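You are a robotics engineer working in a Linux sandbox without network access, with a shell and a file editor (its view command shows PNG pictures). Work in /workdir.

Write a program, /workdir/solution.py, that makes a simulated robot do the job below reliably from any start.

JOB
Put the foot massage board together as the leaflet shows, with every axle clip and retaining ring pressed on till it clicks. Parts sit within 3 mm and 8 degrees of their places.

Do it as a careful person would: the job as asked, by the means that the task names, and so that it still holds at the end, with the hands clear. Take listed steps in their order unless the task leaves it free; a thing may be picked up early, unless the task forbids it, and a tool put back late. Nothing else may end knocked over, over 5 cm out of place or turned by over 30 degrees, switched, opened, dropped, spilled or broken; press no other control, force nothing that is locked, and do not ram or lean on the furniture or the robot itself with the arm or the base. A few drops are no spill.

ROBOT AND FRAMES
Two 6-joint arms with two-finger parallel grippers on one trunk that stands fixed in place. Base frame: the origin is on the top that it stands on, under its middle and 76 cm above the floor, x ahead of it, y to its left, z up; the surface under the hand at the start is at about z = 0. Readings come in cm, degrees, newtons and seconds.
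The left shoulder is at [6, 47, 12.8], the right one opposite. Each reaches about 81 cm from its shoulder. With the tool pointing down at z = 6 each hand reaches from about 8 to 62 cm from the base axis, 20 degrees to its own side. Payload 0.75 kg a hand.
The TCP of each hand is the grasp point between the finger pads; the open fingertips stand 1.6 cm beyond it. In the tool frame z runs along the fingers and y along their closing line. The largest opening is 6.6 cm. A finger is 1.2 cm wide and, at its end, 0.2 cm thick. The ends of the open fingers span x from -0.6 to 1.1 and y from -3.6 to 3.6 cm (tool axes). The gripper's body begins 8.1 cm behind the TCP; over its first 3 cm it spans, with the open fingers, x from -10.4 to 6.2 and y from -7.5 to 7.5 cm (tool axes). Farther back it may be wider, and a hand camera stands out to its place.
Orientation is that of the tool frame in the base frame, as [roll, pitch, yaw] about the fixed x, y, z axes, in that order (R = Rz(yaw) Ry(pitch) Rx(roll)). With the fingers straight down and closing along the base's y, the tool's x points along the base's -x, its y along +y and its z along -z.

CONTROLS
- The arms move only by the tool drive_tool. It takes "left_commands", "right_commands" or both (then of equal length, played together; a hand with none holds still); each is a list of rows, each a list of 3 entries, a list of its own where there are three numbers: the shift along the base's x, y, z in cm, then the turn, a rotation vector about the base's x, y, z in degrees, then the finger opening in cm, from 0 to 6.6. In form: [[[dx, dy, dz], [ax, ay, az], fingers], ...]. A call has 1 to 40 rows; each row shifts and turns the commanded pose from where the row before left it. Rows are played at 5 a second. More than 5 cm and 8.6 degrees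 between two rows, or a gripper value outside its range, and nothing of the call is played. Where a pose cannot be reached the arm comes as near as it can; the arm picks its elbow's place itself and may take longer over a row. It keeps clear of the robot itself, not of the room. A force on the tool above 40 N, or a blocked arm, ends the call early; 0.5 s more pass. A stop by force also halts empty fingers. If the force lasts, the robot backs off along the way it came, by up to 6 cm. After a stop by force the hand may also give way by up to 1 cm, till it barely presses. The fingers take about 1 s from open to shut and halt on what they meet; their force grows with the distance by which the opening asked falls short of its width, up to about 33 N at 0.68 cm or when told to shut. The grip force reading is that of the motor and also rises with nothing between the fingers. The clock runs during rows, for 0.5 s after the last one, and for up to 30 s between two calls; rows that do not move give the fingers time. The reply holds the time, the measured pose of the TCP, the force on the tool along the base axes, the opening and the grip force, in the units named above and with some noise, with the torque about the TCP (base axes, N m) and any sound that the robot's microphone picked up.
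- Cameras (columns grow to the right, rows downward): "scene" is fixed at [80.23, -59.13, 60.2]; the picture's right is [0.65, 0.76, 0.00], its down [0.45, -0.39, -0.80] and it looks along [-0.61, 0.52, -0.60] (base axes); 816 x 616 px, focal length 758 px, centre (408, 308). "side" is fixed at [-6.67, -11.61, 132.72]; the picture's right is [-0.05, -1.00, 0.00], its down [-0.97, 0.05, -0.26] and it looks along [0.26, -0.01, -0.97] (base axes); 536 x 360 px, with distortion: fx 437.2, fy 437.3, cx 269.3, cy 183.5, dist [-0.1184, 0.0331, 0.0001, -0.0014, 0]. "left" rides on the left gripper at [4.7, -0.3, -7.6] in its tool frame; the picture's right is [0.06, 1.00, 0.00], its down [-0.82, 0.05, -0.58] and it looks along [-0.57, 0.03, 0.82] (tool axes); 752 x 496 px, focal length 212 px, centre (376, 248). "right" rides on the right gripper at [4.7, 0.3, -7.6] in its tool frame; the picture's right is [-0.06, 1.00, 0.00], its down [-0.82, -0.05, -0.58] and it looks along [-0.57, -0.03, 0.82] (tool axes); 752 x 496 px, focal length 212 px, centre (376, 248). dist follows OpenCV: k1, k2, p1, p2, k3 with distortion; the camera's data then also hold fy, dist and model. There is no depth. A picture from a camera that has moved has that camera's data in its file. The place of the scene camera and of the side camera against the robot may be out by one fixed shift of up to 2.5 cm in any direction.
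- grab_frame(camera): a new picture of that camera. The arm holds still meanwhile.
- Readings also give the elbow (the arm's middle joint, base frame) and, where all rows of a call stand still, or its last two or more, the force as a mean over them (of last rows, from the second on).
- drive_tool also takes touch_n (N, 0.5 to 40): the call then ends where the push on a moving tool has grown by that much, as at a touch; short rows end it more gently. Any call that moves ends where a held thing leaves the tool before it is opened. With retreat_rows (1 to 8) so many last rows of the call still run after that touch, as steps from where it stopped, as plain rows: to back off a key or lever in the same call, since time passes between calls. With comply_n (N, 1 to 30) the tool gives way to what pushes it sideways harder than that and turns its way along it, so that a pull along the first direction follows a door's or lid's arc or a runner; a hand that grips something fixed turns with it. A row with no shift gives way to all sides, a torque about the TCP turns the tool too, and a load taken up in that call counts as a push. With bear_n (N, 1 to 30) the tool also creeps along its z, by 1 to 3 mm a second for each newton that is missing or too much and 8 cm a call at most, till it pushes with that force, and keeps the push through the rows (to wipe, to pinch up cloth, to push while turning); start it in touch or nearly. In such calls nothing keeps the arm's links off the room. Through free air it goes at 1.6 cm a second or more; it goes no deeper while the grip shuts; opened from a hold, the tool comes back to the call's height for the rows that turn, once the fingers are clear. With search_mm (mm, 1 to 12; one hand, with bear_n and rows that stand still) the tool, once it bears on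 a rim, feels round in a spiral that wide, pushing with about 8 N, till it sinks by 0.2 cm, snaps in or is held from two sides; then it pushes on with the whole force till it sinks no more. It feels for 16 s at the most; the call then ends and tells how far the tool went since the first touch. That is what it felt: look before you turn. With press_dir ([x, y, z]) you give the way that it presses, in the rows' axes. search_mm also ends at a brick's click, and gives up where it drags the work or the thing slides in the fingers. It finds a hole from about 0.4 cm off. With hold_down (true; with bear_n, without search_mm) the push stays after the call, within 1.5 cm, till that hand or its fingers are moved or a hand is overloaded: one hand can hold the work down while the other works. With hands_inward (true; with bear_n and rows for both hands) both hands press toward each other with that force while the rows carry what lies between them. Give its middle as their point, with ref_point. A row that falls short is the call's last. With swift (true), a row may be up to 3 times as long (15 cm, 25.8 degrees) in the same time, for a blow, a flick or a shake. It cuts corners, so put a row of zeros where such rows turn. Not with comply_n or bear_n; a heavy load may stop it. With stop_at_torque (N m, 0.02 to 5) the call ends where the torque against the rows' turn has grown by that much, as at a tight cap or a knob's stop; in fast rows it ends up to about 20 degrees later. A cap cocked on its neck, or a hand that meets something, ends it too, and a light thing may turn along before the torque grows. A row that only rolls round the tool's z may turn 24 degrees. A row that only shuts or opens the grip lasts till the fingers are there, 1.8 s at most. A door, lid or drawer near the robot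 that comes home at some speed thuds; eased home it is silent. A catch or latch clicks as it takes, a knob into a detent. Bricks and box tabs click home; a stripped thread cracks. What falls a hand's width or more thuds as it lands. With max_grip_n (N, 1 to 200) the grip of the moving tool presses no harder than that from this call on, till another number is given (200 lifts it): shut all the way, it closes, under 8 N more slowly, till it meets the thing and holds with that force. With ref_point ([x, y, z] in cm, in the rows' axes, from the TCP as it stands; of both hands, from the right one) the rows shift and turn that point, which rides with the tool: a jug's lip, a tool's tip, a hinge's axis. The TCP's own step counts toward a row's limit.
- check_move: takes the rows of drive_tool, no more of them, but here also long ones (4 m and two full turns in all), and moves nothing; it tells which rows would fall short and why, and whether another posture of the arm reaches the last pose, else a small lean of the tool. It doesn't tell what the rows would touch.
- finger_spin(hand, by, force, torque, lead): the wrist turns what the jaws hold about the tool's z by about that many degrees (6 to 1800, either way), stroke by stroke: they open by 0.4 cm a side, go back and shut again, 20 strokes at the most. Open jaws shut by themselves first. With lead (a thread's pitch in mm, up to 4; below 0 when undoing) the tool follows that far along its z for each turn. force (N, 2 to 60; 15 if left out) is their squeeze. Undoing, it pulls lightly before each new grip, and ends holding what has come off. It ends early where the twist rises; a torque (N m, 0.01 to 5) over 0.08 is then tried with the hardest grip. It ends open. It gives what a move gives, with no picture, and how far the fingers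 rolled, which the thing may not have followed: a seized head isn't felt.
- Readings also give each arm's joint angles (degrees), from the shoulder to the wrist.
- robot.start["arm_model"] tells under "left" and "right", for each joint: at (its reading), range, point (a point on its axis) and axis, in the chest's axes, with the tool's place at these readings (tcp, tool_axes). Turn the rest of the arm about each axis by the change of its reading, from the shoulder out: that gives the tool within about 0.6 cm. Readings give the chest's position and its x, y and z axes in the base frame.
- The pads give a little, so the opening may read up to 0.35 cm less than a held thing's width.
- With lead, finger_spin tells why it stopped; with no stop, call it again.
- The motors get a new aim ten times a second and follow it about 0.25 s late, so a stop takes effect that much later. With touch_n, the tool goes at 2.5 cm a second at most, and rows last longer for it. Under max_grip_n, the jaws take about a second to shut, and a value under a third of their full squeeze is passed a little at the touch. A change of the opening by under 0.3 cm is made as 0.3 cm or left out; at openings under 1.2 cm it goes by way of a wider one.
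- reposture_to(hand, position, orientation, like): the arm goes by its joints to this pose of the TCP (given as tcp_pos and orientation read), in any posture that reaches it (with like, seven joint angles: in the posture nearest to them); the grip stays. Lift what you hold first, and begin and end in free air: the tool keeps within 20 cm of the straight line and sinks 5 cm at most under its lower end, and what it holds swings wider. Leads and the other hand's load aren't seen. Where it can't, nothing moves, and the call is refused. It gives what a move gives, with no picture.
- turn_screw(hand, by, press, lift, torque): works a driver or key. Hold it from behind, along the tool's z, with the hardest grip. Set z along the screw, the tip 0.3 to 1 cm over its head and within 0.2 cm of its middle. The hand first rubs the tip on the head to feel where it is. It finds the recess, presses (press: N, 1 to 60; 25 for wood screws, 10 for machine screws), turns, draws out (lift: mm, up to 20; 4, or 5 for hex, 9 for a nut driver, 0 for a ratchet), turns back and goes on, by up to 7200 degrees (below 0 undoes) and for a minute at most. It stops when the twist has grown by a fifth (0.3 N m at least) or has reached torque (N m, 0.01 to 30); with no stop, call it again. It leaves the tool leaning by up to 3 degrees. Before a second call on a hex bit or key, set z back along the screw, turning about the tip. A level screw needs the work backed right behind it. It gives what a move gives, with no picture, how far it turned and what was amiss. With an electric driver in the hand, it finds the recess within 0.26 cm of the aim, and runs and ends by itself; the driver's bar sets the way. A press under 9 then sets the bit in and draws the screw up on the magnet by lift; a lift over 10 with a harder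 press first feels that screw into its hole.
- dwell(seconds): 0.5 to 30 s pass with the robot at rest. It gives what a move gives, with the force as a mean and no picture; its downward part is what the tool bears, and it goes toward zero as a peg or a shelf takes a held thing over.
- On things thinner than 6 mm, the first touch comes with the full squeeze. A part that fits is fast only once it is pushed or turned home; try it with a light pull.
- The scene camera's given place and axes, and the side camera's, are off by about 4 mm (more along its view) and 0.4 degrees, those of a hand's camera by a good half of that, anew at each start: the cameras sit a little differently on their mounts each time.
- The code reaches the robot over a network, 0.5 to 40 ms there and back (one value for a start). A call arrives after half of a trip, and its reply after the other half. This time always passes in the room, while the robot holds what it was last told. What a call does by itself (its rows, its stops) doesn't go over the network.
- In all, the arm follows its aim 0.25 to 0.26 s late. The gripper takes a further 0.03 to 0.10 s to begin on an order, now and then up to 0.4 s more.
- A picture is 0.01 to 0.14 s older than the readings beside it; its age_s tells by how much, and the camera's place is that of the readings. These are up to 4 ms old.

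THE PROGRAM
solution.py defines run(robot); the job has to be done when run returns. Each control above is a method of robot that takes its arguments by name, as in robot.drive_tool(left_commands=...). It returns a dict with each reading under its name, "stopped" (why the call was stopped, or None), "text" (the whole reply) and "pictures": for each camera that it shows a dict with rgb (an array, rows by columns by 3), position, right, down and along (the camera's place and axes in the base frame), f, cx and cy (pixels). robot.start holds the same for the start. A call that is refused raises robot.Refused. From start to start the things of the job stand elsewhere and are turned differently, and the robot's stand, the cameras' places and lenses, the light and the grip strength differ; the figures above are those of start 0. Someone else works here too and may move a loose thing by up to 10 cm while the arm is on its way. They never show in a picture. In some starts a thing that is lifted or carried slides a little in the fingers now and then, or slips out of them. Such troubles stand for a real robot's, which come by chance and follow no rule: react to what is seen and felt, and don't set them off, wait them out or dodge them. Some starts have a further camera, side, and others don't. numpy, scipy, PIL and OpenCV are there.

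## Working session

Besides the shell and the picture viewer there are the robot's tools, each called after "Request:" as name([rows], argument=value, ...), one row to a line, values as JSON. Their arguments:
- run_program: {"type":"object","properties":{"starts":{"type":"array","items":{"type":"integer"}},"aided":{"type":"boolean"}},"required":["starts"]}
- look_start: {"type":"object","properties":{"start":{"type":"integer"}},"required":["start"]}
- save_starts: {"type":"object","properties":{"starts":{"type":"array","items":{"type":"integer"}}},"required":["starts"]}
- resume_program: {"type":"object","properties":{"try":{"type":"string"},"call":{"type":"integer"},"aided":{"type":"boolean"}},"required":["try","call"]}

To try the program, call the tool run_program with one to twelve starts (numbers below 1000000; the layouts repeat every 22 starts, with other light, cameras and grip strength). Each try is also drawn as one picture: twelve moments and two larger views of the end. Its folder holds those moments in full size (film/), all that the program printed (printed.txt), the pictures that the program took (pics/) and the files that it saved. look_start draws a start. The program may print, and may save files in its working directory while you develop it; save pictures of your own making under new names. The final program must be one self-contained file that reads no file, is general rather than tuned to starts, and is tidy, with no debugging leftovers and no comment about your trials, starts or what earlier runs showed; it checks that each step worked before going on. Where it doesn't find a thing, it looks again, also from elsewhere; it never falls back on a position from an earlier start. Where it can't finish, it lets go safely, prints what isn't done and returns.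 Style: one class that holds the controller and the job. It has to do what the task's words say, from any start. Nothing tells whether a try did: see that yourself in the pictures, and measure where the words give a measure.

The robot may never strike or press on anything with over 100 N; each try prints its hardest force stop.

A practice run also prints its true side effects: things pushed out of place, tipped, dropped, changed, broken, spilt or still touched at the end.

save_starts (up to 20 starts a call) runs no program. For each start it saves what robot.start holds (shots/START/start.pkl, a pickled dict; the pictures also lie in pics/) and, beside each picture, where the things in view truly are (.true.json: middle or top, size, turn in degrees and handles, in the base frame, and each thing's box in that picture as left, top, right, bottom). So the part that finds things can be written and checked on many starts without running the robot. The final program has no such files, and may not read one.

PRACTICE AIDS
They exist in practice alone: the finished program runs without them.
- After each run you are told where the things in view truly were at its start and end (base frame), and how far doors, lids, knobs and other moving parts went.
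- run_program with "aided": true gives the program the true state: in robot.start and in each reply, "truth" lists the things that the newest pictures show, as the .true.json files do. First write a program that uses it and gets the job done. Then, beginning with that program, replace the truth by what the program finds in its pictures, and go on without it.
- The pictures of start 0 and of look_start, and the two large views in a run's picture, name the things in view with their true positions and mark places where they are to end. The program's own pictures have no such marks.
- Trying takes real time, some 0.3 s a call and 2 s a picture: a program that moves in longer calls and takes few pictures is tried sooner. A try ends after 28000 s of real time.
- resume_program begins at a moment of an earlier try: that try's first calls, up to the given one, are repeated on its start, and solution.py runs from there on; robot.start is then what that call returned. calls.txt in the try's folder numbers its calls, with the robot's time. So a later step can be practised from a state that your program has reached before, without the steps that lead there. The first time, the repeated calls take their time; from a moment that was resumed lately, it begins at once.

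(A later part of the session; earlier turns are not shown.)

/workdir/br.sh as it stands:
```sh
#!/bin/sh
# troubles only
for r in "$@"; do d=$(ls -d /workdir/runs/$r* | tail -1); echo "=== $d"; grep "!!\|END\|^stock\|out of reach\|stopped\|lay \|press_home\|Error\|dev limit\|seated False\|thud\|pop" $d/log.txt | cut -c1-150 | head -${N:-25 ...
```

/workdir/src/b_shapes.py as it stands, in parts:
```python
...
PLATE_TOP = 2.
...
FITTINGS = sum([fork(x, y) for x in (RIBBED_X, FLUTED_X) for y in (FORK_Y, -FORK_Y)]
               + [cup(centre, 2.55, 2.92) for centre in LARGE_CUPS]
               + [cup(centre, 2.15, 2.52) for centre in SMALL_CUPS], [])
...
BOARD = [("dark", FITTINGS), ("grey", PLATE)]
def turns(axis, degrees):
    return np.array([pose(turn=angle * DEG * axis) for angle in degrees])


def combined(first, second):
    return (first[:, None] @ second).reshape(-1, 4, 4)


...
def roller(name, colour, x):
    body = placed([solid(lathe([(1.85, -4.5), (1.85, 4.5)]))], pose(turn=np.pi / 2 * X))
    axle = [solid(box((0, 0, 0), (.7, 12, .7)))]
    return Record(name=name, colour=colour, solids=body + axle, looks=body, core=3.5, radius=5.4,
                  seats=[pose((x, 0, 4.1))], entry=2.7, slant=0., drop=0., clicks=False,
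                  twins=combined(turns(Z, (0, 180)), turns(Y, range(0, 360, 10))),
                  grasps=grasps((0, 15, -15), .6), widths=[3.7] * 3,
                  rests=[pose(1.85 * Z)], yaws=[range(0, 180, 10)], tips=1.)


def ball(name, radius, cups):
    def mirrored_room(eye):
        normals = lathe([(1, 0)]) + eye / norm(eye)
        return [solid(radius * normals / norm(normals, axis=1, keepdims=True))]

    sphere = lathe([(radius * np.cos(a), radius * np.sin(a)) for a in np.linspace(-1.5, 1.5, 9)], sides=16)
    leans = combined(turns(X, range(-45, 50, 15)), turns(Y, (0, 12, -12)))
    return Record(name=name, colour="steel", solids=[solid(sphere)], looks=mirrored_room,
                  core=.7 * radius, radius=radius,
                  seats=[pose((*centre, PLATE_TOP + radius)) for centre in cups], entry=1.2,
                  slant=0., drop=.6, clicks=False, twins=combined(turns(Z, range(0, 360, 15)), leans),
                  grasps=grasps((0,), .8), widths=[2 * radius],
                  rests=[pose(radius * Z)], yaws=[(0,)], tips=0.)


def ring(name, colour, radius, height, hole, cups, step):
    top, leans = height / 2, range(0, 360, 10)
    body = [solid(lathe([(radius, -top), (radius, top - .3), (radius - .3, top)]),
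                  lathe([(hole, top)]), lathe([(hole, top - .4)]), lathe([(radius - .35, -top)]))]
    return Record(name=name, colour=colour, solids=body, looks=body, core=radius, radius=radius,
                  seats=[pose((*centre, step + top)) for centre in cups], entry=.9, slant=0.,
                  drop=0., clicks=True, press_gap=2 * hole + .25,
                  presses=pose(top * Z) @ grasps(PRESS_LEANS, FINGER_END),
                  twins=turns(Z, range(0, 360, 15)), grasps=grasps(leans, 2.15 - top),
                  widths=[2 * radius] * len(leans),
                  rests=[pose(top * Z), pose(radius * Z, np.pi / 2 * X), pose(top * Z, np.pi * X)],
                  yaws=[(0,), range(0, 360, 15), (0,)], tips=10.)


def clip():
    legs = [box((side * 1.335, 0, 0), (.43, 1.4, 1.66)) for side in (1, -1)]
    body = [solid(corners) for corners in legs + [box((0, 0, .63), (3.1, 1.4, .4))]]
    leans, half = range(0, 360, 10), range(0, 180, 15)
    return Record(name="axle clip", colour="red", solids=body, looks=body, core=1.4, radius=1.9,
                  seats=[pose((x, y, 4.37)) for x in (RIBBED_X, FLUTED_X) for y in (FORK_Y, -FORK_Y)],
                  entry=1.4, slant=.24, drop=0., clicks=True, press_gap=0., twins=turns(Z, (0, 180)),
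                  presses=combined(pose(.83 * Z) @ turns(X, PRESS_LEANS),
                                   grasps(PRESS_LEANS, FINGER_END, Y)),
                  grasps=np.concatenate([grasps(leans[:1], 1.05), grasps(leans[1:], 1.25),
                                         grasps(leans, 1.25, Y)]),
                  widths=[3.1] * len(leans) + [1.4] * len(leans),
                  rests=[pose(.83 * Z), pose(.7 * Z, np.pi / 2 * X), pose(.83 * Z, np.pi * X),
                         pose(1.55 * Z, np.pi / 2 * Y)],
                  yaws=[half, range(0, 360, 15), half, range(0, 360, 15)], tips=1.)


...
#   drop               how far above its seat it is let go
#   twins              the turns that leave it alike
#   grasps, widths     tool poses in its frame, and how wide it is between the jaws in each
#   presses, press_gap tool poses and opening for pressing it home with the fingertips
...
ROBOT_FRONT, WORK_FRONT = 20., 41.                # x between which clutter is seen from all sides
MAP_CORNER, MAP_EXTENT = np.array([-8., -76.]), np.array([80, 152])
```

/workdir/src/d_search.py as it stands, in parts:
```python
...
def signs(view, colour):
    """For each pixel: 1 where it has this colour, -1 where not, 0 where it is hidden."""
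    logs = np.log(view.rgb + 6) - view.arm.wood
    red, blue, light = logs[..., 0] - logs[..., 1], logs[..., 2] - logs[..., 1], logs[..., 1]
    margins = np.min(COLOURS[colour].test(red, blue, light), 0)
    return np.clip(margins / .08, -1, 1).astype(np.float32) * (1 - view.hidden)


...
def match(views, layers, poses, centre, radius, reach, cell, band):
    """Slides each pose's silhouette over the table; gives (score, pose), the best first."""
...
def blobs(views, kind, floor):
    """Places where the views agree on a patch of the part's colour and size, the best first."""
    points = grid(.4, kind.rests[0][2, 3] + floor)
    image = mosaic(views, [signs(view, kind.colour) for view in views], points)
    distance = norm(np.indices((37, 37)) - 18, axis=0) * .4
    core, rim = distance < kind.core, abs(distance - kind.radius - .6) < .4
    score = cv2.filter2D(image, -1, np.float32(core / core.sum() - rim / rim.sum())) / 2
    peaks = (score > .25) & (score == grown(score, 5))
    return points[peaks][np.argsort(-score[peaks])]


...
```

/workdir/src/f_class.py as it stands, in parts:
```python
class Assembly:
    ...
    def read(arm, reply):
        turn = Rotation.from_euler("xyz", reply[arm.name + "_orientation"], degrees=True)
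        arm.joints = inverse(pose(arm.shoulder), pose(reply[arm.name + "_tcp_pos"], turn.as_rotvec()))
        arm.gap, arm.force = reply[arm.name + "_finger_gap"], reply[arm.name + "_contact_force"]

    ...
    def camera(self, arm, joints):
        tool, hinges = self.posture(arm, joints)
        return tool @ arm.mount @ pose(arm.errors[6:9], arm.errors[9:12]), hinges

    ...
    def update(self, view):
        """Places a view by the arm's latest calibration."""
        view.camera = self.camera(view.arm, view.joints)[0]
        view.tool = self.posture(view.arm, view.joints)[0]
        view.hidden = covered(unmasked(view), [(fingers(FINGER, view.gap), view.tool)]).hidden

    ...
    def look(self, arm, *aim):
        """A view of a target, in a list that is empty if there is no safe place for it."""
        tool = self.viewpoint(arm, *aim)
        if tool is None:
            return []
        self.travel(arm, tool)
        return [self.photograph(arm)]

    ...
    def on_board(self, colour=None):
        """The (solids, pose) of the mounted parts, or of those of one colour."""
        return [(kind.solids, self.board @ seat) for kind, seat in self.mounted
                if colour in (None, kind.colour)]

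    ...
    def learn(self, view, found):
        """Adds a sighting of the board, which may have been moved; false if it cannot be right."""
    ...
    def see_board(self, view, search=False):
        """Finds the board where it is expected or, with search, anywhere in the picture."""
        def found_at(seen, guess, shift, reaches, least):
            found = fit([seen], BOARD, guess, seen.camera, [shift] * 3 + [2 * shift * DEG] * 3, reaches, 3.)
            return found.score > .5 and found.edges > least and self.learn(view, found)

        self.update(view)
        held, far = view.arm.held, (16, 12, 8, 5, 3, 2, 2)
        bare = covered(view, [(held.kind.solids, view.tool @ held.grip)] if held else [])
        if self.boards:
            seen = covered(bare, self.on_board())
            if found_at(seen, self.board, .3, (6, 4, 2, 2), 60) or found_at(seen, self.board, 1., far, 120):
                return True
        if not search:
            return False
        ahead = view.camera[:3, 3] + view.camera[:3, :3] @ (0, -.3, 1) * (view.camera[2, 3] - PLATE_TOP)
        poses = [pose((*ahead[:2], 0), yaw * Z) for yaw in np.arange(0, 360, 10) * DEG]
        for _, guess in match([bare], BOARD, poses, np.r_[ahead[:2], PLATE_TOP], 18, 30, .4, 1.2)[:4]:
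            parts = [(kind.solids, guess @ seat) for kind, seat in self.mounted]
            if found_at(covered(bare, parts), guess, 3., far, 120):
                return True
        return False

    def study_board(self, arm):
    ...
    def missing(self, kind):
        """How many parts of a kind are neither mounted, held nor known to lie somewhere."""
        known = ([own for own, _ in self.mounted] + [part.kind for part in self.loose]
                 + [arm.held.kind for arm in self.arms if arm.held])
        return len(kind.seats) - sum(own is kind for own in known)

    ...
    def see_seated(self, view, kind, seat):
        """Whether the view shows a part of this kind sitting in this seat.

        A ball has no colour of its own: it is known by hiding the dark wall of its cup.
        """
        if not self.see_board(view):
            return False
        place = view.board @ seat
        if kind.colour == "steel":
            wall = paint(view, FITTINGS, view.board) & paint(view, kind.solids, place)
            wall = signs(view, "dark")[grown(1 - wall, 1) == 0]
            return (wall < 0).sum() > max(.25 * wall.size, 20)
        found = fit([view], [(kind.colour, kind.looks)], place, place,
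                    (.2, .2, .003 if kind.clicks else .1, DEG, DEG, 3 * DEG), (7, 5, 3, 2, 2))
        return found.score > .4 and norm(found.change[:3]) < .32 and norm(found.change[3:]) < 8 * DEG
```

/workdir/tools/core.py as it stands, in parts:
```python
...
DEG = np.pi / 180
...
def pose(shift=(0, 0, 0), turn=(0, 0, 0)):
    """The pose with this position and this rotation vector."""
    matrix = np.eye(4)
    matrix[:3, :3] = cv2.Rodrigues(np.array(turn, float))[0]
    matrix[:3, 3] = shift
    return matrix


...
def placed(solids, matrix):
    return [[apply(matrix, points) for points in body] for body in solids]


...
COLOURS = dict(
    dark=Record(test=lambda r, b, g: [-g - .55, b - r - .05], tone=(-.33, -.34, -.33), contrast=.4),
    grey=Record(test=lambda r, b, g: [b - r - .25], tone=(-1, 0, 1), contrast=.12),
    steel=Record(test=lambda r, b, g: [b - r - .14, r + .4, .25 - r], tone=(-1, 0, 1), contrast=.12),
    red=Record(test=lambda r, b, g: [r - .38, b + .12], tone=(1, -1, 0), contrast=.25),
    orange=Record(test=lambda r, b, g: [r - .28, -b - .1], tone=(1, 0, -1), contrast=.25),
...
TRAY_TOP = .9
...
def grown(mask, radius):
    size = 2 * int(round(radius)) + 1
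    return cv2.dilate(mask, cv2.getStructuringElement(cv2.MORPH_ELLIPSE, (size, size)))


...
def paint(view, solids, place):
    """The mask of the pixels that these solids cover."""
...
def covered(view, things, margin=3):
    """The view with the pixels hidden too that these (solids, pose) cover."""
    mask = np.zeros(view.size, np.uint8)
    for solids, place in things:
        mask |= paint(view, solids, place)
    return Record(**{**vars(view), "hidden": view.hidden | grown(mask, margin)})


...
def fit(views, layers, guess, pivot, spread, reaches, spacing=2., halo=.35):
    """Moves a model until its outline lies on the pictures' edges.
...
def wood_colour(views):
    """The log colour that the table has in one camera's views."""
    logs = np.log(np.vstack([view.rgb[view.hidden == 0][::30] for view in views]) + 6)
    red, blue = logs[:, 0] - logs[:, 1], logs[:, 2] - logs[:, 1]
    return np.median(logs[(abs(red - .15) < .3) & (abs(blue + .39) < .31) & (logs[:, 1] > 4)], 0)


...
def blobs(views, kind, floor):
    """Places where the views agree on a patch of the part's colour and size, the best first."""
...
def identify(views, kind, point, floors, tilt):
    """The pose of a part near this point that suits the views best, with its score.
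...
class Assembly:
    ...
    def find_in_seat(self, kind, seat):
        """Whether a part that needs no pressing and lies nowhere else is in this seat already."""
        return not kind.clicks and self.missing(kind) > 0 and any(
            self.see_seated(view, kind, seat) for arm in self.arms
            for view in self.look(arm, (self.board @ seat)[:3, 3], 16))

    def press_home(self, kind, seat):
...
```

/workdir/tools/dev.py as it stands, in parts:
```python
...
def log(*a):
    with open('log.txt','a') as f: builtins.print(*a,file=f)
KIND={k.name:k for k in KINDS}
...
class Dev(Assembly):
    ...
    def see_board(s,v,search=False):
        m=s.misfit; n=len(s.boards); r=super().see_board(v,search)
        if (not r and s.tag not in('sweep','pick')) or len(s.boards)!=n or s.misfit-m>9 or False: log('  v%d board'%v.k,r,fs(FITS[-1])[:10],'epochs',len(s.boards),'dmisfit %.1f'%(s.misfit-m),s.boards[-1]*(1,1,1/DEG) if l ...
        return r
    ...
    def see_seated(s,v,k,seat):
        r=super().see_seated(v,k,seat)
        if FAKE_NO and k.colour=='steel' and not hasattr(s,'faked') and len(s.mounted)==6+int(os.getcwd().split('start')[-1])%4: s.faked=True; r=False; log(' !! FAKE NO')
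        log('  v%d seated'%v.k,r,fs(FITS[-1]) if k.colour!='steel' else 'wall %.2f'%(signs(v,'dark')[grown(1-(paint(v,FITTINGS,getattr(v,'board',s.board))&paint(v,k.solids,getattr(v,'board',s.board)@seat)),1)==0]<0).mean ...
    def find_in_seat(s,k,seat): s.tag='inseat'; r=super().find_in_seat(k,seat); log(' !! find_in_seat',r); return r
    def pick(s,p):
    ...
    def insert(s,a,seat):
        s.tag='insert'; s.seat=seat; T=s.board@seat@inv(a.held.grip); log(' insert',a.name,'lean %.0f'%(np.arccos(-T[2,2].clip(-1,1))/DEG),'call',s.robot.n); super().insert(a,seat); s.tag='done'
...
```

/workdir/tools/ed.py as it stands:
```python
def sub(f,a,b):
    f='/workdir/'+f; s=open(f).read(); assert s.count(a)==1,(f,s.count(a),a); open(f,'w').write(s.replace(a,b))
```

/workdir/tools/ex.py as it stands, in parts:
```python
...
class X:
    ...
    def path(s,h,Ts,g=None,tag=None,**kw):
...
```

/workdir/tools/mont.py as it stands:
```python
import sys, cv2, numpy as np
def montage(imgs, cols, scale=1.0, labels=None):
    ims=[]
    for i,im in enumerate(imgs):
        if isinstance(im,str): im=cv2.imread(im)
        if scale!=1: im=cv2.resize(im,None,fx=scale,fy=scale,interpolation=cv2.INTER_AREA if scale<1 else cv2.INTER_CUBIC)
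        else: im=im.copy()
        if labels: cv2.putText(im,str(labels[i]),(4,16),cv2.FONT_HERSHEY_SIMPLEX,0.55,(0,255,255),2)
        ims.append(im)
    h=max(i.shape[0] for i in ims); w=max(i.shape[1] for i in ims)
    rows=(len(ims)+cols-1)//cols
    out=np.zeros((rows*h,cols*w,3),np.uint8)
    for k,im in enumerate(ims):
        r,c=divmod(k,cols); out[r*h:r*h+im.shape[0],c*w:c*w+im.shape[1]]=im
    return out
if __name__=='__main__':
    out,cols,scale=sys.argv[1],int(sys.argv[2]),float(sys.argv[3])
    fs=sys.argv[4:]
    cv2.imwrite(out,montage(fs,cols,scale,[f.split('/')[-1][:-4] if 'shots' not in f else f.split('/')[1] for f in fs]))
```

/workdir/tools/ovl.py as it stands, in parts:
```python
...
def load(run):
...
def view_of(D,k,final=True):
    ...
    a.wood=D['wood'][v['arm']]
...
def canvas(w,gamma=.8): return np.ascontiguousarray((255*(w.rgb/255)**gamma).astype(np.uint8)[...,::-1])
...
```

```bash
cd /workdir && python3 - <<'E'
import sys; sys.path.insert(0,'tools')
from ed import sub
sub('src/f_class.py','''        def found_at(seen, guess, shift, reaches, least):
            found = fit([seen], BOARD, guess, seen.camera, [shift] * 3 + [2 * shift * DEG] * 3, reaches, 3.)
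            return found.score > .5 and found.edges > least and self.learn(view, found)

        self.update(view)
        held, far = view.arm.held, (16, 12, 8, 5, 3, 2, 2)
        bare = covered(view, [(held.kind.solids, view.tool @ held.grip)] if held else [])
        if self.boards:
            seen = covered(bare, self.on_board())
            if found_at(seen, self.board, .3, (6, 4, 2, 2), 60) or found_at(seen, self.board, 1., far, 120):
                return True
        if not search:
            return False
        ahead = view.camera[:3, 3] + view.camera[:3, :3] @ (0, -.3, 1) * (view.camera[2, 3] - PLATE_TOP)
        poses = [pose((*ahead[:2], 0), yaw * Z) for yaw in np.arange(0, 360, 10) * DEG]
        for _, guess in match([bare], BOARD, poses, np.r_[ahead[:2], PLATE_TOP], 18, 30, .4, 1.2)[:4]:
            parts = [(kind.solids, guess @ seat) for kind, seat in self.mounted]
            if found_at(covered(bare, parts), guess, 3., far, 120):
                return True
        return False
''','''        def found_at(guess, shift, reaches=(16, 12, 8, 5, 3, 2, 2), least=120):
            masked = [(kind.solids, guess @ seat) for kind, seat in self.mounted if not kind.landmark]
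            found = fit([covered(bare, masked)], marks + BOARD, guess, bare.camera,
                        [shift] * 3 + [2 * shift * DEG] * 3, reaches, 3.)
            return found.score > .5 and found.edges > least and self.learn(view, found)

        self.update(view)
        held = view.arm.held
        bare = covered(view, [(held.kind.solids, view.tool @ held.grip)] if held else [])
        marks = [(kind.colour, placed(kind.looks, seat)) for kind, seat in self.mounted if kind.landmark]
        if self.boards and (found_at(self.board, .3, (6, 4, 2, 2), 60) or found_at(self.board, 1.)):
            return True
        if not search:
            return False
        ahead = view.camera[:3, 3] + view.camera[:3, :3] @ (0, -.3, 1) * (view.camera[2, 3] - PLATE_TOP)
        poses = [pose((*ahead[:2], 0), yaw * Z) for yaw in np.arange(0, 360, 10) * DEG]
        guesses = match([bare], BOARD, poses, np.r_[ahead[:2], PLATE_TOP], 18, 30, .4, 1.2)
        return any(found_at(guess, 3.) for _, guess in guesses[:4])
''')
sub('src/f_class.py','''        if not self.see_board(view):
            return False
        place = view.board @ seat
        if kind.colour == "steel":
            wall = paint(view, FITTINGS, view.board) & paint(view, kind.solids, place)
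            wall = signs(view, "dark")[grown(1 - wall, 1) == 0]
            return (wall < 0).sum() > max(.25 * wall.size, 20)
''','''        in_sight = self.see_board(view)
        board = view.board if in_sight else self.board
        place = board @ seat
        if kind.colour == "steel":
            wall = paint(view, FITTINGS, board) & paint(view, kind.solids, place)
            wall = signs(view, "dark")[grown(1 - wall, 1) == 0]
            return in_sight and (wall < 0).sum() > max(.25 * wall.size, 20)
''')
sub('src/h_job.py','''        """Whether a part that needs no pressing and lies nowhere else is in this seat already."""
        return not kind.clicks and self.missing(kind) > 0 and any(
            self.see_seated(view, kind, seat) for arm in self.arms
            for view in self.look(arm, (self.board @ seat)[:3, 3], 16))
''','''        """Whether a ball is in this seat already; taking stock cannot tell it from the board."""
        return kind.colour == "steel" and any(
            self.see_seated(view, kind, seat) for arm in self.arms
            for view in self.look(arm, (self.board @ seat)[:3, 3], 16))
''')
sub('src/d_search.py','''    peaks = (score > .25) & (score == grown(score, 5))
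''','''    peaks = (score > .25) & (score == grown(score, 5)) & (points[..., 0] < FARTHEST)
''')
sub('src/b_shapes.py','''MAP_CORNER, MAP_EXTENT''','''FARTHEST = 60.                                    # x beyond which nothing can be picked up
MAP_CORNER, MAP_EXTENT''')
sub('src/b_shapes.py','''entry=2.7, slant=0., drop=0., clicks=False,
''','''entry=2.7, slant=0., drop=0., clicks=False, landmark=False,
''')
sub('src/b_shapes.py','''                  slant=0., drop=.6, clicks=False, twins=combined(turns(Z, range(0, 360, 15)), leans),
''','''                  slant=0., drop=.6, clicks=False, landmark=False,
                  twins=combined(turns(Z, range(0, 360, 15)), leans),
''')
sub('src/b_shapes.py','''                  drop=0., clicks=True, press_gap=2 * hole + .25,
''','''                  drop=0., clicks=True, landmark=True, press_gap=2 * hole + .25,
''')
sub('src/b_shapes.py','''                  entry=1.4, slant=.24, drop=0., clicks=True, press_gap=0., twins=turns(Z, (0, 180)),
''','''                  entry=1.4, slant=.24, drop=0., clicks=True, landmark=False, press_gap=0.,
                  twins=turns(Z, (0, 180)),
''')
sub('src/b_shapes.py','''#   twins              the turns that leave it alike
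''','''#   clicks, landmark   whether it is pressed on, and whether it then helps to locate the board
#   twins              the turns that leave it alike
''')
sub('tools/dev.py',"log(' !! find_in_seat',r); return r","k.colour=='steel' and log(' !! find_in_seat',r); return r")
E
./build.sh && python3 -m pyflakes tools/core.py 2>/dev/null; awk 'length>110' tools/core.py; cp devsol.py solution.py
```

```text
(no output)
```

Request:
run_program(starts=[306,305,307,311,316,321], aided=true)

```text
start 306: the program ran to its end; ended at 958 s after 632 calls; force stops 0; side effects: none; picture: runs/036_start306/film.png
truly, at the start (base frame, cm): massage board middle [21.5, -19.5, 2.4], turned 16.0 degrees; ribbed roller middle [32.9, 4.1, 2.8], turned -87.0 degrees; fluted roller middle [32.5, 12.1, 2.8], turned -87.0 degrees; large steel ball middle [21.0, -37.8, 2.7], turned -90.0 degrees; large steel ball middle [21.0, -50.2, 2.7], turned -90.0 degrees; small steel ball middle [21.0, -44.0, 2.3], turned -90.0 degrees; small steel ball middle [25.6, -44.0, 2.3], turned -180.0 degrees; axle clip middle [21.9, 14.1, 1.8], turned 3.0 degrees; axle clip middle [20.0, 8.3, 1.6], turned 4.0 degrees; axle clip middle [22.3, 5.3, 1.8], turned 3.0 degrees; axle clip middle [22.5, 0.9, 1.8], turned 3.0 degrees; large retaining ring middle [28.5, -38.4, 1.8], turned -90.0 degrees; large retaining ring middle [37.1, -50.2, 1.8], turned -176.0 degrees; small retaining ring middle [38.3, -41.1, 1.7], turned -163.0 degrees; small retaining ring middle [27.7, -50.0, 1.7], turned -90.0 degrees; table box left latch middle [28.7, -57.7, 11.9], turned to 148.0 degrees (shut 0.0, open 150.0)
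truly, at the end (base frame, cm): massage board middle [21.4, -19.1, 2.4], turned 15.0 degrees; ribbed roller middle [11.8, -21.9, 4.1], turned 16.0 degrees; fluted roller middle [18.1, -20.1, 4.1], turned -165.0 degrees; large steel ball middle [23.9, -14.5, 3.8], turned -90.0 degrees; large steel ball middle [32.2, -20.1, 3.8], turned -72.0 degrees; small steel ball middle [30.2, -12.9, 3.4], turned -30.0 degrees; small steel ball middle [25.8, -21.7, 3.4], turned -136.0 degrees; axle clip middle [16.6, -14.8, 4.4], turned 17.0 degrees; axle clip middle [19.4, -25.3, 4.4], turned -166.0 degrees; axle clip middle [13.1, -27.0, 4.4], turned 14.0 degrees; axle clip middle [10.3, -16.5, 4.4], turned 15.0 degrees; large retaining ring middle [23.9, -14.6, 3.9], turned -37.0 degrees; large retaining ring middle [32.2, -20.0, 3.9], turned -179.0 degrees; small retaining ring middle [25.8, -21.8, 3.5], turned -107.0 degrees; small retaining ring middle [30.3, -12.9, 3.5], turned -44.0 degrees; table box left latch middle [28.7, -57.7, 11.9], turned to 148.0 degrees (shut 0.0, open 150.0)
truly, parts that move: table box left latch turns from 0 (shut) to 150 (open) degrees: 148 at the start, 148 to 148 on the way, 148 at the end

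start 305: the program ran to its end; ended at 1030 s after 647 calls; force stops 0; side effects: none; picture: runs/036_start305/film.png
truly, at the start (base frame, cm): massage board middle [27.1, -11.9, 2.4], turned -179.0 degrees; ribbed roller middle [37.0, 9.1, 2.8], turned -90.0 degrees; fluted roller middle [37.0, 17.1, 2.8], turned -90.0 degrees; large steel ball middle [26.0, -32.8, 2.7], turned -90.0 degrees; large steel ball middle [26.0, -45.2, 2.7], turned -90.0 degrees; small steel ball middle [26.0, -39.0, 2.3], turned -90.0 degrees; small steel ball middle [33.5, -39.0, 2.3], turned -90.0 degrees; axle clip middle [26.5, 19.6, 1.8], turned 0.0 degrees; axle clip middle [26.5, 15.2, 1.8], turned 0.0 degrees; axle clip middle [24.0, 9.2, 1.6], turned -99.0 degrees; axle clip middle [28.0, 5.5, 1.6], turned 125.0 degrees; large retaining ring middle [33.5, -33.4, 1.8], turned -90.0 degrees; large retaining ring middle [45.0, -42.2, 1.6], turned 31.0 degrees; small retaining ring middle [41.1, -29.5, 1.6], turned -53.0 degrees; small retaining ring middle [32.7, -45.0, 1.7], turned -90.0 degrees; table box left latch middle [33.7, -52.7, 11.9], turned to 148.0 degrees (shut 0.0, open 150.0)
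truly, at the end (base frame, cm): massage board middle [27.1, -11.8, 2.4], turned -179.0 degrees; ribbed roller middle [37.1, -11.6, 4.1], turned -179.0 degrees; fluted roller middle [30.6, -11.8, 4.1], turned -179.0 degrees; large steel ball middle [23.5, -15.6, 3.8], turned -60.0 degrees; large steel ball middle [16.8, -8.3, 3.8], turned -60.0 degrees; small steel ball middle [23.5, -8.1, 3.4], turned -44.0 degrees; small steel ball middle [17.0, -15.7, 3.4], turned -45.0 degrees; axle clip middle [37.0, -6.2, 4.4], turned 1.0 degrees; axle clip middle [37.2, -17.0, 4.4], turned 1.0 degrees; axle clip middle [30.7, -17.1, 4.4], turned -179.0 degrees; axle clip middle [30.5, -6.3, 4.4], turned 1.0 degrees; large retaining ring middle [23.6, -15.5, 3.9], turned -177.0 degrees; large retaining ring middle [16.8, -8.3, 3.9], turned 120.0 degrees; small retaining ring middle [17.0, -15.7, 3.5], turned -65.0 degrees; small retaining ring middle [23.4, -8.1, 3.5], turned -54.0 degrees; table box left latch middle [33.7, -52.7, 11.9], turned to 148.0 degrees (shut 0.0, open 150.0)
truly, parts that move: table box left latch turns from 0 (shut) to 150 (open) degrees: 148 at the start, 148 to 148 on the way, 148 at the end

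start 307: the program ran to its end; ended at 986 s after 644 calls; force stops 0; side effects: none; picture: runs/036_start307/film.png
truly, at the start (base frame, cm): massage board middle [24.2, -10.9, 2.4], turned 165.0 degrees; ribbed roller middle [32.0, 9.1, 2.8], turned -90.0 degrees; fluted roller middle [32.0, 17.1, 2.8], turned -90.0 degrees; large steel ball middle [21.0, -32.8, 2.7], turned -90.0 degrees; large steel ball middle [21.0, -45.2, 2.7], turned -90.0 degrees; small steel ball middle [23.7, -39.2, 2.3], turned 174.0 degrees; small steel ball middle [28.5, -39.0, 2.3], turned -90.0 degrees; axle clip middle [21.5, 19.6, 1.8], turned 0.0 degrees; axle clip middle [21.5, 15.2, 1.8], turned 0.0 degrees; axle clip middle [21.5, 10.8, 1.8], turned 0.0 degrees; axle clip middle [21.5, 6.4, 1.8], turned 0.0 degrees; large retaining ring middle [28.5, -33.4, 1.8], turned -90.0 degrees; large retaining ring middle [37.9, -47.7, 1.6], turned 173.0 degrees; small retaining ring middle [37.2, -37.2, 1.7], turned 119.0 degrees; small retaining ring middle [27.7, -45.0, 1.7], turned -90.0 degrees; shorts middle [48.9, 55.9, 1.0], its own corners (two of the hem, then the upper outer ends) [[22.7, 65.6, 0.2], [27.7, 42.5, 0.2], [74.2, 48.8, 1.4], [68.7, 68.6, 0.2]], the middle of its top edge [72.2, 57.0, 0.6], 49% lying open
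truly, at the end (base frame, cm): massage board middle [24.2, -10.9, 2.4], turned 165.0 degrees; ribbed roller middle [33.9, -13.6, 4.1], turned -14.0 degrees; fluted roller middle [27.6, -11.7, 4.1], turned 166.0 degrees; large steel ball middle [19.9, -13.7, 3.8], turned -60.0 degrees; large steel ball middle [15.3, -4.8, 3.8], turned -55.0 degrees; small steel ball middle [21.6, -6.5, 3.4], turned -142.0 degrees; small steel ball middle [13.4, -11.9, 3.4], turned -136.0 degrees; axle clip middle [29.0, -6.6, 4.4], turned -14.0 degrees; axle clip middle [26.3, -17.1, 4.4], turned -15.0 degrees; axle clip middle [35.3, -8.2, 4.4], turned 165.0 degrees; axle clip middle [32.6, -18.7, 4.4], turned -15.0 degrees; large retaining ring middle [19.8, -13.6, 3.9], turned -46.0 degrees; large retaining ring middle [15.3, -4.8, 3.9], turned 95.0 degrees; small retaining ring middle [21.7, -6.5, 3.5], turned -139.0 degrees; small retaining ring middle [13.4, -12.0, 3.5], turned -81.0 degrees; table box left latch middle [28.7, -52.7, 11.9], turned to 148.0 degrees (shut 0.0, open 150.0)
truly, parts that move: table box left latch turns from 0 (shut) to 150 (open) degrees: 148 at the start, 148 to 148 on the way, 148 at the end

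start 311: the program ran to its end; ended at 967 s after 652 calls; force stops 1, the hardest at 40 N; side effects: none; picture: runs/036_start311/film.png
truly, at the start (base frame, cm): massage board middle [29.0, 2.8, 2.4], turned -174.0 degrees; ribbed roller middle [37.0, 19.1, 2.8], turned -90.0 degrees; fluted roller middle [37.0, 27.1, 2.8], turned -90.0 degrees; large steel ball middle [26.0, -22.8, 2.7], turned -90.0 degrees; large steel ball middle [26.0, -35.2, 2.7], turned -90.0 degrees; small steel ball middle [26.0, -29.0, 2.3], turned -90.0 degrees; small steel ball middle [33.5, -29.0, 2.3], turned -90.0 degrees; axle clip middle [26.5, 29.6, 1.8], turned 0.0 degrees; axle clip middle [26.5, 25.2, 1.8], turned 0.0 degrees; axle clip middle [26.5, 20.8, 1.8], turned 0.0 degrees; axle clip middle [26.5, 16.4, 1.8], turned 0.0 degrees; large retaining ring middle [33.5, -23.4, 1.8], turned -90.0 degrees; large retaining ring middle [45.0, -38.1, 1.4], turned -91.0 degrees; small retaining ring middle [41.4, -29.7, 1.7], turned -146.0 degrees; small retaining ring middle [32.7, -35.0, 1.7], turned -90.0 degrees; table box left latch middle [33.7, -42.7, 11.9], turned to 148.0 degrees (shut 0.0, open 150.0)
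truly, at the end (base frame, cm): massage board middle [29.0, 2.7, 2.4], turned -175.0 degrees; ribbed roller middle [38.9, 3.7, 4.1], turned -174.0 degrees; fluted roller middle [32.5, 2.9, 4.1], turned -175.0 degrees; large steel ball middle [25.8, -1.3, 3.8], turned -72.0 degrees; large steel ball middle [18.5, 5.4, 3.8], turned -70.0 degrees; small steel ball middle [25.1, 6.0, 3.4], turned -24.0 degrees; small steel ball middle [19.2, -2.0, 3.4], turned -40.0 degrees; axle clip middle [33.0, -2.4, 4.4], turned 5.0 degrees; axle clip middle [38.5, 9.0, 4.4], turned 6.0 degrees; axle clip middle [39.5, -1.8, 4.4], turned -174.0 degrees; axle clip middle [32.0, 8.4, 4.4], turned 6.0 degrees; large retaining ring middle [25.8, -1.4, 3.9], turned -42.0 degrees; large retaining ring middle [18.5, 5.4, 3.9], turned 112.0 degrees; small retaining ring middle [25.1, 6.0, 3.5], turned -95.0 degrees; small retaining ring middle [19.2, -2.0, 3.5], turned -71.0 degrees; table box left latch middle [33.7, -42.7, 11.9], turned to 148.0 degrees (shut 0.0, open 150.0)
truly, parts that move: table box left latch turns from 0 (shut) to 150 (open) degrees: 148 at the start, 148 to 148 on the way, 148 at the end

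start 316: the program ran to its end; ended at 2338 s after 1379 calls; force stops 0; side effects: none; picture: runs/036_start316/film.png
truly, at the start (base frame, cm): massage board middle [30.3, -12.0, 2.4], turned -92.0 degrees; ribbed roller middle [32.0, 9.1, 2.8], turned -90.0 degrees; fluted roller middle [32.0, 17.1, 2.8], turned -90.0 degrees; large steel ball middle [21.1, -32.8, 2.7], turned -81.0 degrees; large steel ball middle [21.0, -45.2, 2.7], turned -90.0 degrees; small steel ball middle [21.0, -39.0, 2.3], turned -90.0 degrees; small steel ball middle [28.5, -39.0, 2.3], turned -90.0 degrees; axle clip middle [21.5, 19.6, 1.8], turned 0.0 degrees; axle clip middle [21.5, 15.2, 1.8], turned 0.0 degrees; axle clip middle [21.5, 10.8, 1.8], turned 0.0 degrees; axle clip middle [20.8, 5.9, 1.6], turned -65.0 degrees; large retaining ring middle [28.5, -33.4, 1.8], turned -90.0 degrees; large retaining ring middle [35.9, -42.1, 1.8], turned 178.0 degrees; small retaining ring middle [37.5, -31.2, 1.7], turned -89.0 degrees; small retaining ring middle [27.7, -45.0, 1.7], turned -90.0 degrees; tee shirt middle [48.6, 36.0, 2.2], its own corners (two of the hem, then the upper outer ends) [[74.1, 24.6, 0.3], [74.0, 40.9, 0.9], [39.6, 45.5, 3.5], [38.5, 25.3, 4.6]], the middle of its top edge [26.5, 36.4, 0.8], 34% lying open
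truly, at the end (base frame, cm): massage board middle [30.3, -11.9, 2.4], turned -92.0 degrees; ribbed roller middle [30.5, -1.9, 4.1], turned -91.0 degrees; fluted roller middle [30.3, -8.4, 4.1], turned -92.0 degrees; large steel ball middle [26.3, -22.1, 3.8], turned -82.0 degrees; large steel ball middle [33.8, -15.7, 3.8], turned -76.0 degrees; small steel ball middle [33.7, -22.2, 3.4], turned -61.0 degrees; small steel ball middle [26.4, -15.5, 3.4], turned -44.0 degrees; axle clip middle [35.9, -2.1, 4.4], turned -92.0 degrees; axle clip middle [25.1, -1.8, 4.4], turned 89.0 degrees; axle clip middle [35.8, -8.6, 4.4], turned 88.0 degrees; axle clip middle [25.0, -8.3, 4.4], turned 89.0 degrees; large retaining ring middle [26.3, -22.0, 3.9], turned -119.0 degrees; large retaining ring middle [33.9, -15.6, 3.9], turned 147.0 degrees; small retaining ring middle [26.5, -15.4, 3.5], turned -16.0 degrees; small retaining ring middle [33.7, -22.2, 3.5], turned -157.0 degrees; table box left latch middle [28.7, -52.7, 11.9], turned to 148.0 degrees (shut 0.0, open 150.0)
truly, parts that move: table box left latch turns from 0 (shut) to 150 (open) degrees: 148 at the start, 148 to 148 on the way, 148 at the end

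start 321: the program ran to its end; ended at 1033 s after 682 calls; force stops 0; side effects: none; picture: runs/036_start321/film.png
truly, at the start (base frame, cm): massage board middle [27.5, -11.8, 2.4], turned 16.0 degrees; ribbed roller middle [37.1, 14.2, 2.8], turned -83.0 degrees; fluted roller middle [36.1, 22.1, 2.8], turned -83.0 degrees; large steel ball middle [26.0, -27.7, 2.7], turned -90.0 degrees; large steel ball middle [26.0, -40.2, 2.7], turned -90.0 degrees; small steel ball middle [27.6, -31.5, 2.3], turned 139.0 degrees; small steel ball middle [33.5, -34.0, 2.3], turned -90.0 degrees; axle clip middle [25.4, 23.2, 1.8], turned 7.0 degrees; axle clip middle [25.9, 18.8, 1.8], turned 7.0 degrees; axle clip middle [28.1, 14.5, 1.6], turned 40.0 degrees; axle clip middle [27.1, 10.1, 1.8], turned 7.0 degrees; large retaining ring middle [33.5, -28.4, 1.8], turned -90.0 degrees; large retaining ring middle [39.8, -36.2, 1.8], turned -3.0 degrees; small retaining ring middle [40.9, -30.0, 1.7], turned -90.0 degrees; small retaining ring middle [32.7, -40.0, 1.7], turned -90.0 degrees; table box left latch middle [34.5, -47.5, 11.9], turned to 148.0 degrees (shut 0.0, open 150.0)
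truly, at the end (base frame, cm): massage board middle [27.4, -11.7, 2.4], turned 16.0 degrees; ribbed roller middle [17.8, -14.4, 4.1], turned -165.0 degrees; fluted roller middle [24.1, -12.7, 4.1], turned -165.0 degrees; large steel ball middle [29.9, -7.2, 3.8], turned -104.0 degrees; large steel ball middle [38.2, -12.5, 3.8], turned -120.0 degrees; small steel ball middle [31.8, -14.3, 3.4], turned 154.0 degrees; small steel ball middle [36.2, -5.4, 3.4], turned -59.0 degrees; axle clip middle [19.2, -19.5, 4.4], turned 15.0 degrees; axle clip middle [22.6, -7.4, 4.4], turned 15.0 degrees; axle clip middle [25.4, -17.8, 4.4], turned -165.0 degrees; axle clip middle [16.3, -9.1, 4.4], turned 17.0 degrees; large retaining ring middle [29.8, -7.1, 3.9], turned -76.0 degrees; large retaining ring middle [38.2, -12.5, 3.9], turned 30.0 degrees; small retaining ring middle [31.8, -14.3, 3.5], turned -80.0 degrees; small retaining ring middle [36.2, -5.4, 3.5], turned -148.0 degrees; table box left latch middle [34.5, -47.5, 11.9], turned to 148.0 degrees (shut 0.0, open 150.0)
truly, parts that move: table box left latch turns from 0 (shut) to 150 (open) degrees: 148 at the start, 148 to 148 on the way, 148 at the end
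```

```bash
cd /workdir && cp versions/v7.py solution.py && N=45 ./br.sh 036_start316 | grep -v "exposure\|mount "; N=14 ./br.sh 036_start306 036_start305 036_start307 036_start311 036_start321 | grep -v "exposure\|mount \|^stock"
```

```text
=== /workdir/runs/036_start316
stock 13 missing 1 call 64 sightings 30 epochs 1
 lay [13.   9.   0.7] up [0. 1. 0.] call 254
 !! FAKE NO
  v67 seated False wall 0.71 TRUE [ 0.08 -0.07  0.  ] yaw 16 tilt 55
 !! SETBACK the large steel ball does not sit in its seat call 329
stock 6 missing 2 call 369 sightings 66 epochs 5
stock 6 missing 2 call 407 sightings 80 epochs 8
stock 5 missing 3 call 445 sightings 94 epochs 10
 !! find_in_seat True
stock 3 missing 1 call 567 sightings 118 epochs 12
stock 3 missing 1 call 605 sightings 130 epochs 14
stock 2 missing 2 call 643 sightings 143 epochs 16
 !! SETBACK no large retaining ring is in sight and in reach call 643
stock 3 missing 1 call 683 sightings 155 epochs 18
stock 3 missing 1 call 721 sightings 168 epochs 19
stock 3 missing 1 call 759 sightings 180 epochs 19
stock 2 missing 1 call 825 sightings 195 epochs 20
stock 2 missing 1 call 863 sightings 208 epochs 21
stock 2 missing 1 call 901 sightings 220 epochs 21
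 !! SETBACK no large retaining ring is in sight and in reach call 901
stock 2 missing 1 call 941 sightings 232 epochs 22
stock 2 missing 1 call 979 sightings 245 epochs 23
stock 2 missing 1 call 1017 sightings 256 epochs 23
 !! SETBACK no large retaining ring is in sight and in reach call 1017
stock 2 missing 1 call 1057 sightings 268 epochs 24
stock 2 missing 1 call 1095 sightings 281 epochs 25
stock 2 missing 1 call 1133 sightings 293 epochs 25
 !! SETBACK no large retaining ring is in sight and in reach call 1133
stock 2 missing 1 call 1173 sightings 305 epochs 25
stock 2 missing 1 call 1211 sightings 318 epochs 25
stock 2 missing 1 call 1249 sightings 331 epochs 25
 !! SETBACK no large retaining ring is in sight and in reach call 1249
stock 3 missing 0 call 1289 sightings 343 epochs 25
END calls 1379 mounted 14 cpu 383
=== /workdir/runs/036_start306
 !! FAKE NO
  v74 seated False wall 0.65 TRUE [-0.02  0.05  0.  ] yaw 29 tilt 5
 !! SETBACK the small steel ball does not sit in its seat call 363
 !! find_in_seat True
END calls 632 mounted 14 cpu 96
=== /workdir/runs/036_start305
 !! FAKE NO
  v69 seated False wall 0.83 TRUE [0.04 0.02 0.  ] yaw -61 tilt 14
 !! SETBACK the large steel ball does not sit in its seat call 355
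 !! find_in_seat True
END calls 647 mounted 14 cpu 115
=== /workdir/runs/036_start307
 !! SETBACK the board is not where it was call 393
 !! FAKE NO
  v81 seated False wall 0.81 TRUE [-0.03  0.06  0.  ] yaw 59 tilt 1
 !! SETBACK the small steel ball does not sit in its seat call 407
 !! find_in_seat True
END calls 644 mounted 14 cpu 89
=== /workdir/runs/036_start311
   [call 177] heard: snap | stopped in row 2 (left hand): the force on the tool passed its limit at 40 N (the readings are from after the stop); the c
 !! SETBACK stopped in row 2 (left hand): the force on the tool passed its limit at 40 N (the readings call 177
 !! FAKE NO
  v79 seated False wall 0.57 TRUE [-0.02  0.23  0.  ] yaw -45 tilt 0
 !! SETBACK the small steel ball does not sit in its seat call 397
 !! find_in_seat True
=== /workdir/runs/036_start321
 lay [19.    1.    0.83] up [0. 0. 1.] call 185
 !! FAKE NO
  v72 seated False wall 0.84 TRUE [-0.04 -0.05  0.  ] yaw 44 tilt 0
 !! SETBACK the large steel ball does not sit in its seat call 376
 !! find_in_seat True
END calls 682 mounted 14 cpu 106
```

```bash
cd /workdir && grep "exposure\|mount " runs/036_start316/log.txt; sed -n '/^stock 13/,/## ribbed/p' runs/036_start316/log.txt | grep "ring\|ball"; grep "large retaining ring \[" runs/036_start316/log.txt | awk '{print $1,$5,$6,$7,$8}' | tr '\n' ';'; echo; grep "board True" runs/036_start316/log.txt | head -24 | cut -c1-100
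cat > /tmp/b3.py <<'E'
import sys; sys.path.insert(0,'/workdir/tools')
from ovl import *
import re
D=load('036_start316'); L=open('runs/036_start316/log.txt').read()
G={a:np.array(g.split(),float) for a,g in re.findall(r'exposure (\w+) \[.*?\] \[(.*?)\]',L)}
ims=[]
for k in (12,13,14,15):
    w=view_of(D,k); w.rgb=np.clip(np.round(w.rgb*G[w.arm.name]),0,255).astype(np.float32)
    im=canvas(w,1); s=signs(w,'orange'); im2=im.copy(); im2[s>0]=(255,0,255)
    ims.append(np.vstack([im[:250,130:630],im2[:250,130:630]]))
cv2.imwrite('view/a.png',np.hstack(ims[:3]))
E
python3 /tmp/b3.py
```

```text
 !! exposure left [96 97 84] [0.81 0.93 1.12]
mount left 0.93 n1309 [-0.14 -0.07  0.19] [-0.05  0.05  0.07]  !! wood [113. 115.  99.]
 !! exposure right [250 208 155] [1.8  1.81 1.89]
mount right 0.96 n1356 [ 0.09 -0.01  0.13] [-0.04 -0.03  0.05]  !! wood [255. 219. 164.]
    0.75 small retaining ring [ 37.53 -31.05   1.83] up [-0.   -0.01  1.  ]
    0.74 small retaining ring [ 27.84 -44.88   1.78] up [ 0. -0.  1.]
    0.66 small steel ball [ 28.48 -38.93   2.28] up [0. 0. 1.]
    0.56 small steel ball [ 21.13 -39.04   2.3 ] up [ 0. -0.  1.]
    0.55 large steel ball [ 21.2  -32.83   2.7 ] up [ 0. -0.  1.]
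    0.43 large steel ball [ 21.04 -45.13   2.69] up [-0. -0.  1.]
    0.30 large retaining ring [ 36.01 -41.93   1.97] up [ 0.01 -0.05  1.  ]
0.30 [ 36.01 -41.93 1.97];0.30 [ 35.96 -41.95 1.85];0.26 [ 35.94 -41.99 1.8;0.31 [ 35.96 -41.98 1.77];0.30 [ 35.97 -42.02 1.77];0.31 [ 35.93 -42. 1.83];0.29 [ 35.93 -42.02 1.84];0.27 [ 35.93 -42.04 1.75];0.30 [ 28.5 -33.42 1.94];
  v8 board True 0.91 n459  epochs 1 dmisfit 0.2 [ 30.51 -12.19 -88.42]
  v52 board True 0.89 n482  epochs 1 dmisfit 10.5 
  v76 board True 0.87 n306  epochs 1 dmisfit 10.4 
  v75 board True 0.79 n203  epochs 2 dmisfit 10.3 [ 30.15 -12.47 -91.46]
  v74 board True 0.77 n104  epochs 3 dmisfit 15.6 [ 30.19 -12.91 -91.34]
  v72 board True 0.84 n67 [ epochs 3 dmisfit 16.8 
  v68 board True 0.78 n63 [ epochs 3 dmisfit 14.5 
  v85 board True 0.74 n70 [ epochs 4 dmisfit 0.5 [ 30.15 -13.51 -91.14]
  v83 board True 0.76 n509  epochs 5 dmisfit 8.6 [ 30.24 -11.71 -91.33]
  v93 board True 0.80 n216  epochs 6 dmisfit 12.8 [ 30.14 -12.48 -91.26]
  v92 board True 0.74 n100  epochs 7 dmisfit 16.8 [ 30.19 -13.1  -91.08]
  v91 board True 0.85 n101  epochs 8 dmisfit 2.1 [ 30.25 -12.27 -91.16]
  v111 board True 0.77 n173  epochs 9 dmisfit 12.2 [ 30.11 -12.69 -91.5 ]
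  v110 board True 0.82 n103  epochs 9 dmisfit 19.1 
  v109 board True 0.87 n95 [ epochs 10 dmisfit 0.3 [ 30.17 -12.05 -91.43]
  v126 board True 0.80 n233  epochs 10 dmisfit 15.8 
  v145 board True 0.94 n95 [ epochs 11 dmisfit 2.5 [ 30.18 -12.43 -91.43]
  v155 board True 1.00 n103  epochs 12 dmisfit 0.4 [ 30.16 -11.9  -91.29]
  v163 board True 0.96 n102  epochs 13 dmisfit 1.9 [ 30.22 -12.41 -91.48]
  v173 board True 0.90 n93 [ epochs 14 dmisfit 1.2 [ 30.21 -11.87 -91.24]
  v182 board True 0.89 n125  epochs 14 dmisfit 19.5 
  v181 board True 0.93 n89 [ epochs 15 dmisfit 2.8 [ 30.18 -12.51 -91.19]
  v179 board True 0.94 n66 [ epochs 15 dmisfit 11.1 
  v191 board True 0.98 n105  epochs 16 dmisfit 0.7 [ 30.16 -11.87 -91.33]
```

View /workdir/view/a.png

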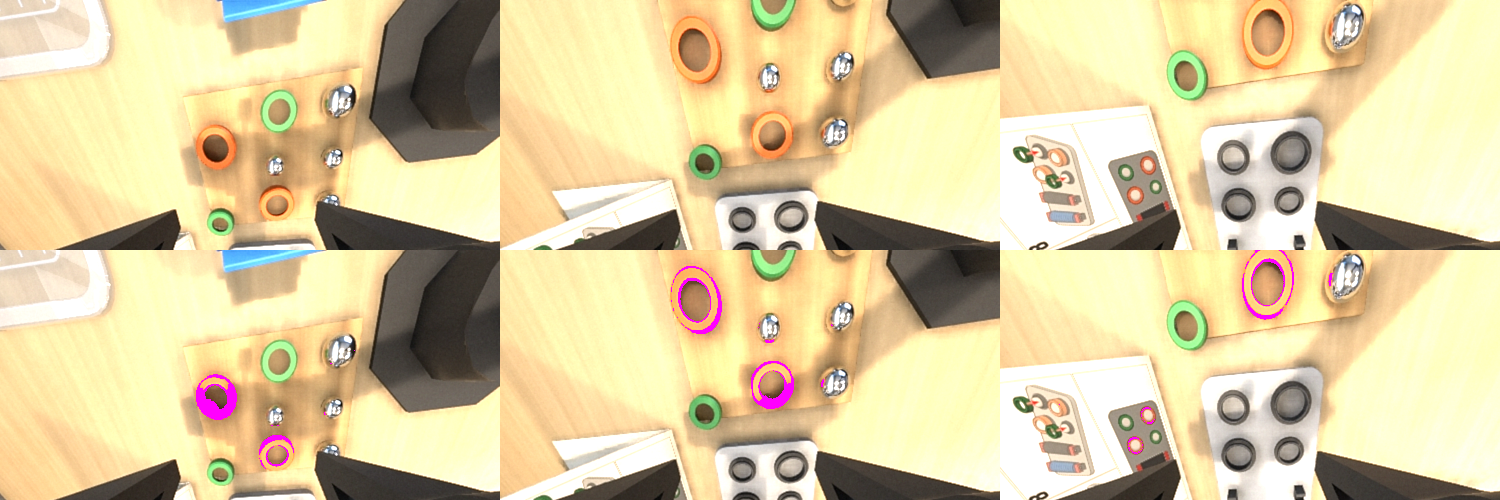

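```bash
cd /workdir && cat > /tmp/b4.py <<'E'
import sys; sys.path.insert(0,'/workdir/tools')
from ovl import *
import core
kind=KIND['large retaining ring']
orig=core.signs
def signs2(view, colour):
    logs = np.log(view.rgb + 6) - view.arm.wood
    red, blue, light = logs[..., 0] - logs[..., 1], logs[..., 2] - logs[..., 1], logs[..., 1]
    if colour=='orange': red=red+.12*(view.rgb[...,0]>250)
    margins = np.min(COLOURS[colour].test(red, blue, light), 0)
    return np.clip(margins / .08, -1, 1).astype(np.float32) * (1 - view.hidden)
for run in('035_start1039','036_start316','035_start304','033_start1014'):
  D=load(run)
  for target in(None,195,205,215):
    V=[view_of(D,k) for k in range(9,18)]
    g=1 if target is None else target/(np.exp(wood_colour(V)[1])-6)
    for w in V: w.rgb=np.clip(np.round(w.rgb*g),0,255).astype(np.float32)
    wood=wood_colour(V)
    for w in V: w.arm.wood=wood
    out=[]
    for f in(orig,signs2):
        core.signs=f
        out.append([round(identify(V,kind,p,(0,TRAY_TOP),kind.tips).score,2) for p in blobs(V,kind,TRAY_TOP)[:4]])
    print(run,target,np.round(np.exp(wood)-6),np.array(out[0]),np.array(out[1]))
E
time python3 /tmp/b4.py
```

```text
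035_start1039 None [235. 198. 152.] [0.58 0.3  0.23] [0.69 0.46 0.23]
035_start1039 195 [231. 195. 150.] [0.58 0.3  0.22] [0.67 0.45 0.22]
035_start1039 205 [242. 204. 157.] [0.53 0.26 0.23] [0.71 0.41 0.23]
035_start1039 215 [254. 213. 164.] [0.43 0.25 0.23] [0.66 0.35 0.23]
036_start316 None [148. 126.  92.] [0.68 0.62] [0.68 0.62]
036_start316 195 [226. 192. 141.] [0.48 0.26] [0.52 0.63]
036_start316 205 [236. 200. 146.] [0.4  0.22] [0.6  0.39]
036_start316 215 [246. 208. 152.] [0.33 0.21] [0.52 0.27]
035_start304 None [160. 140. 110.] [0.72 0.74] [0.72 0.74]
035_start304 195 [223. 195. 152.] [0.41 0.31] [0.6  0.56]
035_start304 205 [233. 204. 160.] [0.34 0.27] [0.53 0.43]
035_start304 215 [244. 213. 166.] [0.3] [0.42 0.33]
033_start1014 None [188. 162. 123.] [0.67 0.68 0.24] [0.67 0.71 0.24]
033_start1014 195 [224. 194. 146.] [0.65 0.41 0.26] [0.67 0.61 0.26]
033_start1014 205 [234. 201. 152.] [0.55 0.35 0.25] [0.66 0.49 0.25]
033_start1014 215 [240. 207. 157.] [0.47 0.32 0.26] [0.66 0.42 0.26]
real	0m31.799s
user	0m31.096s
sys	0m0.696s
```

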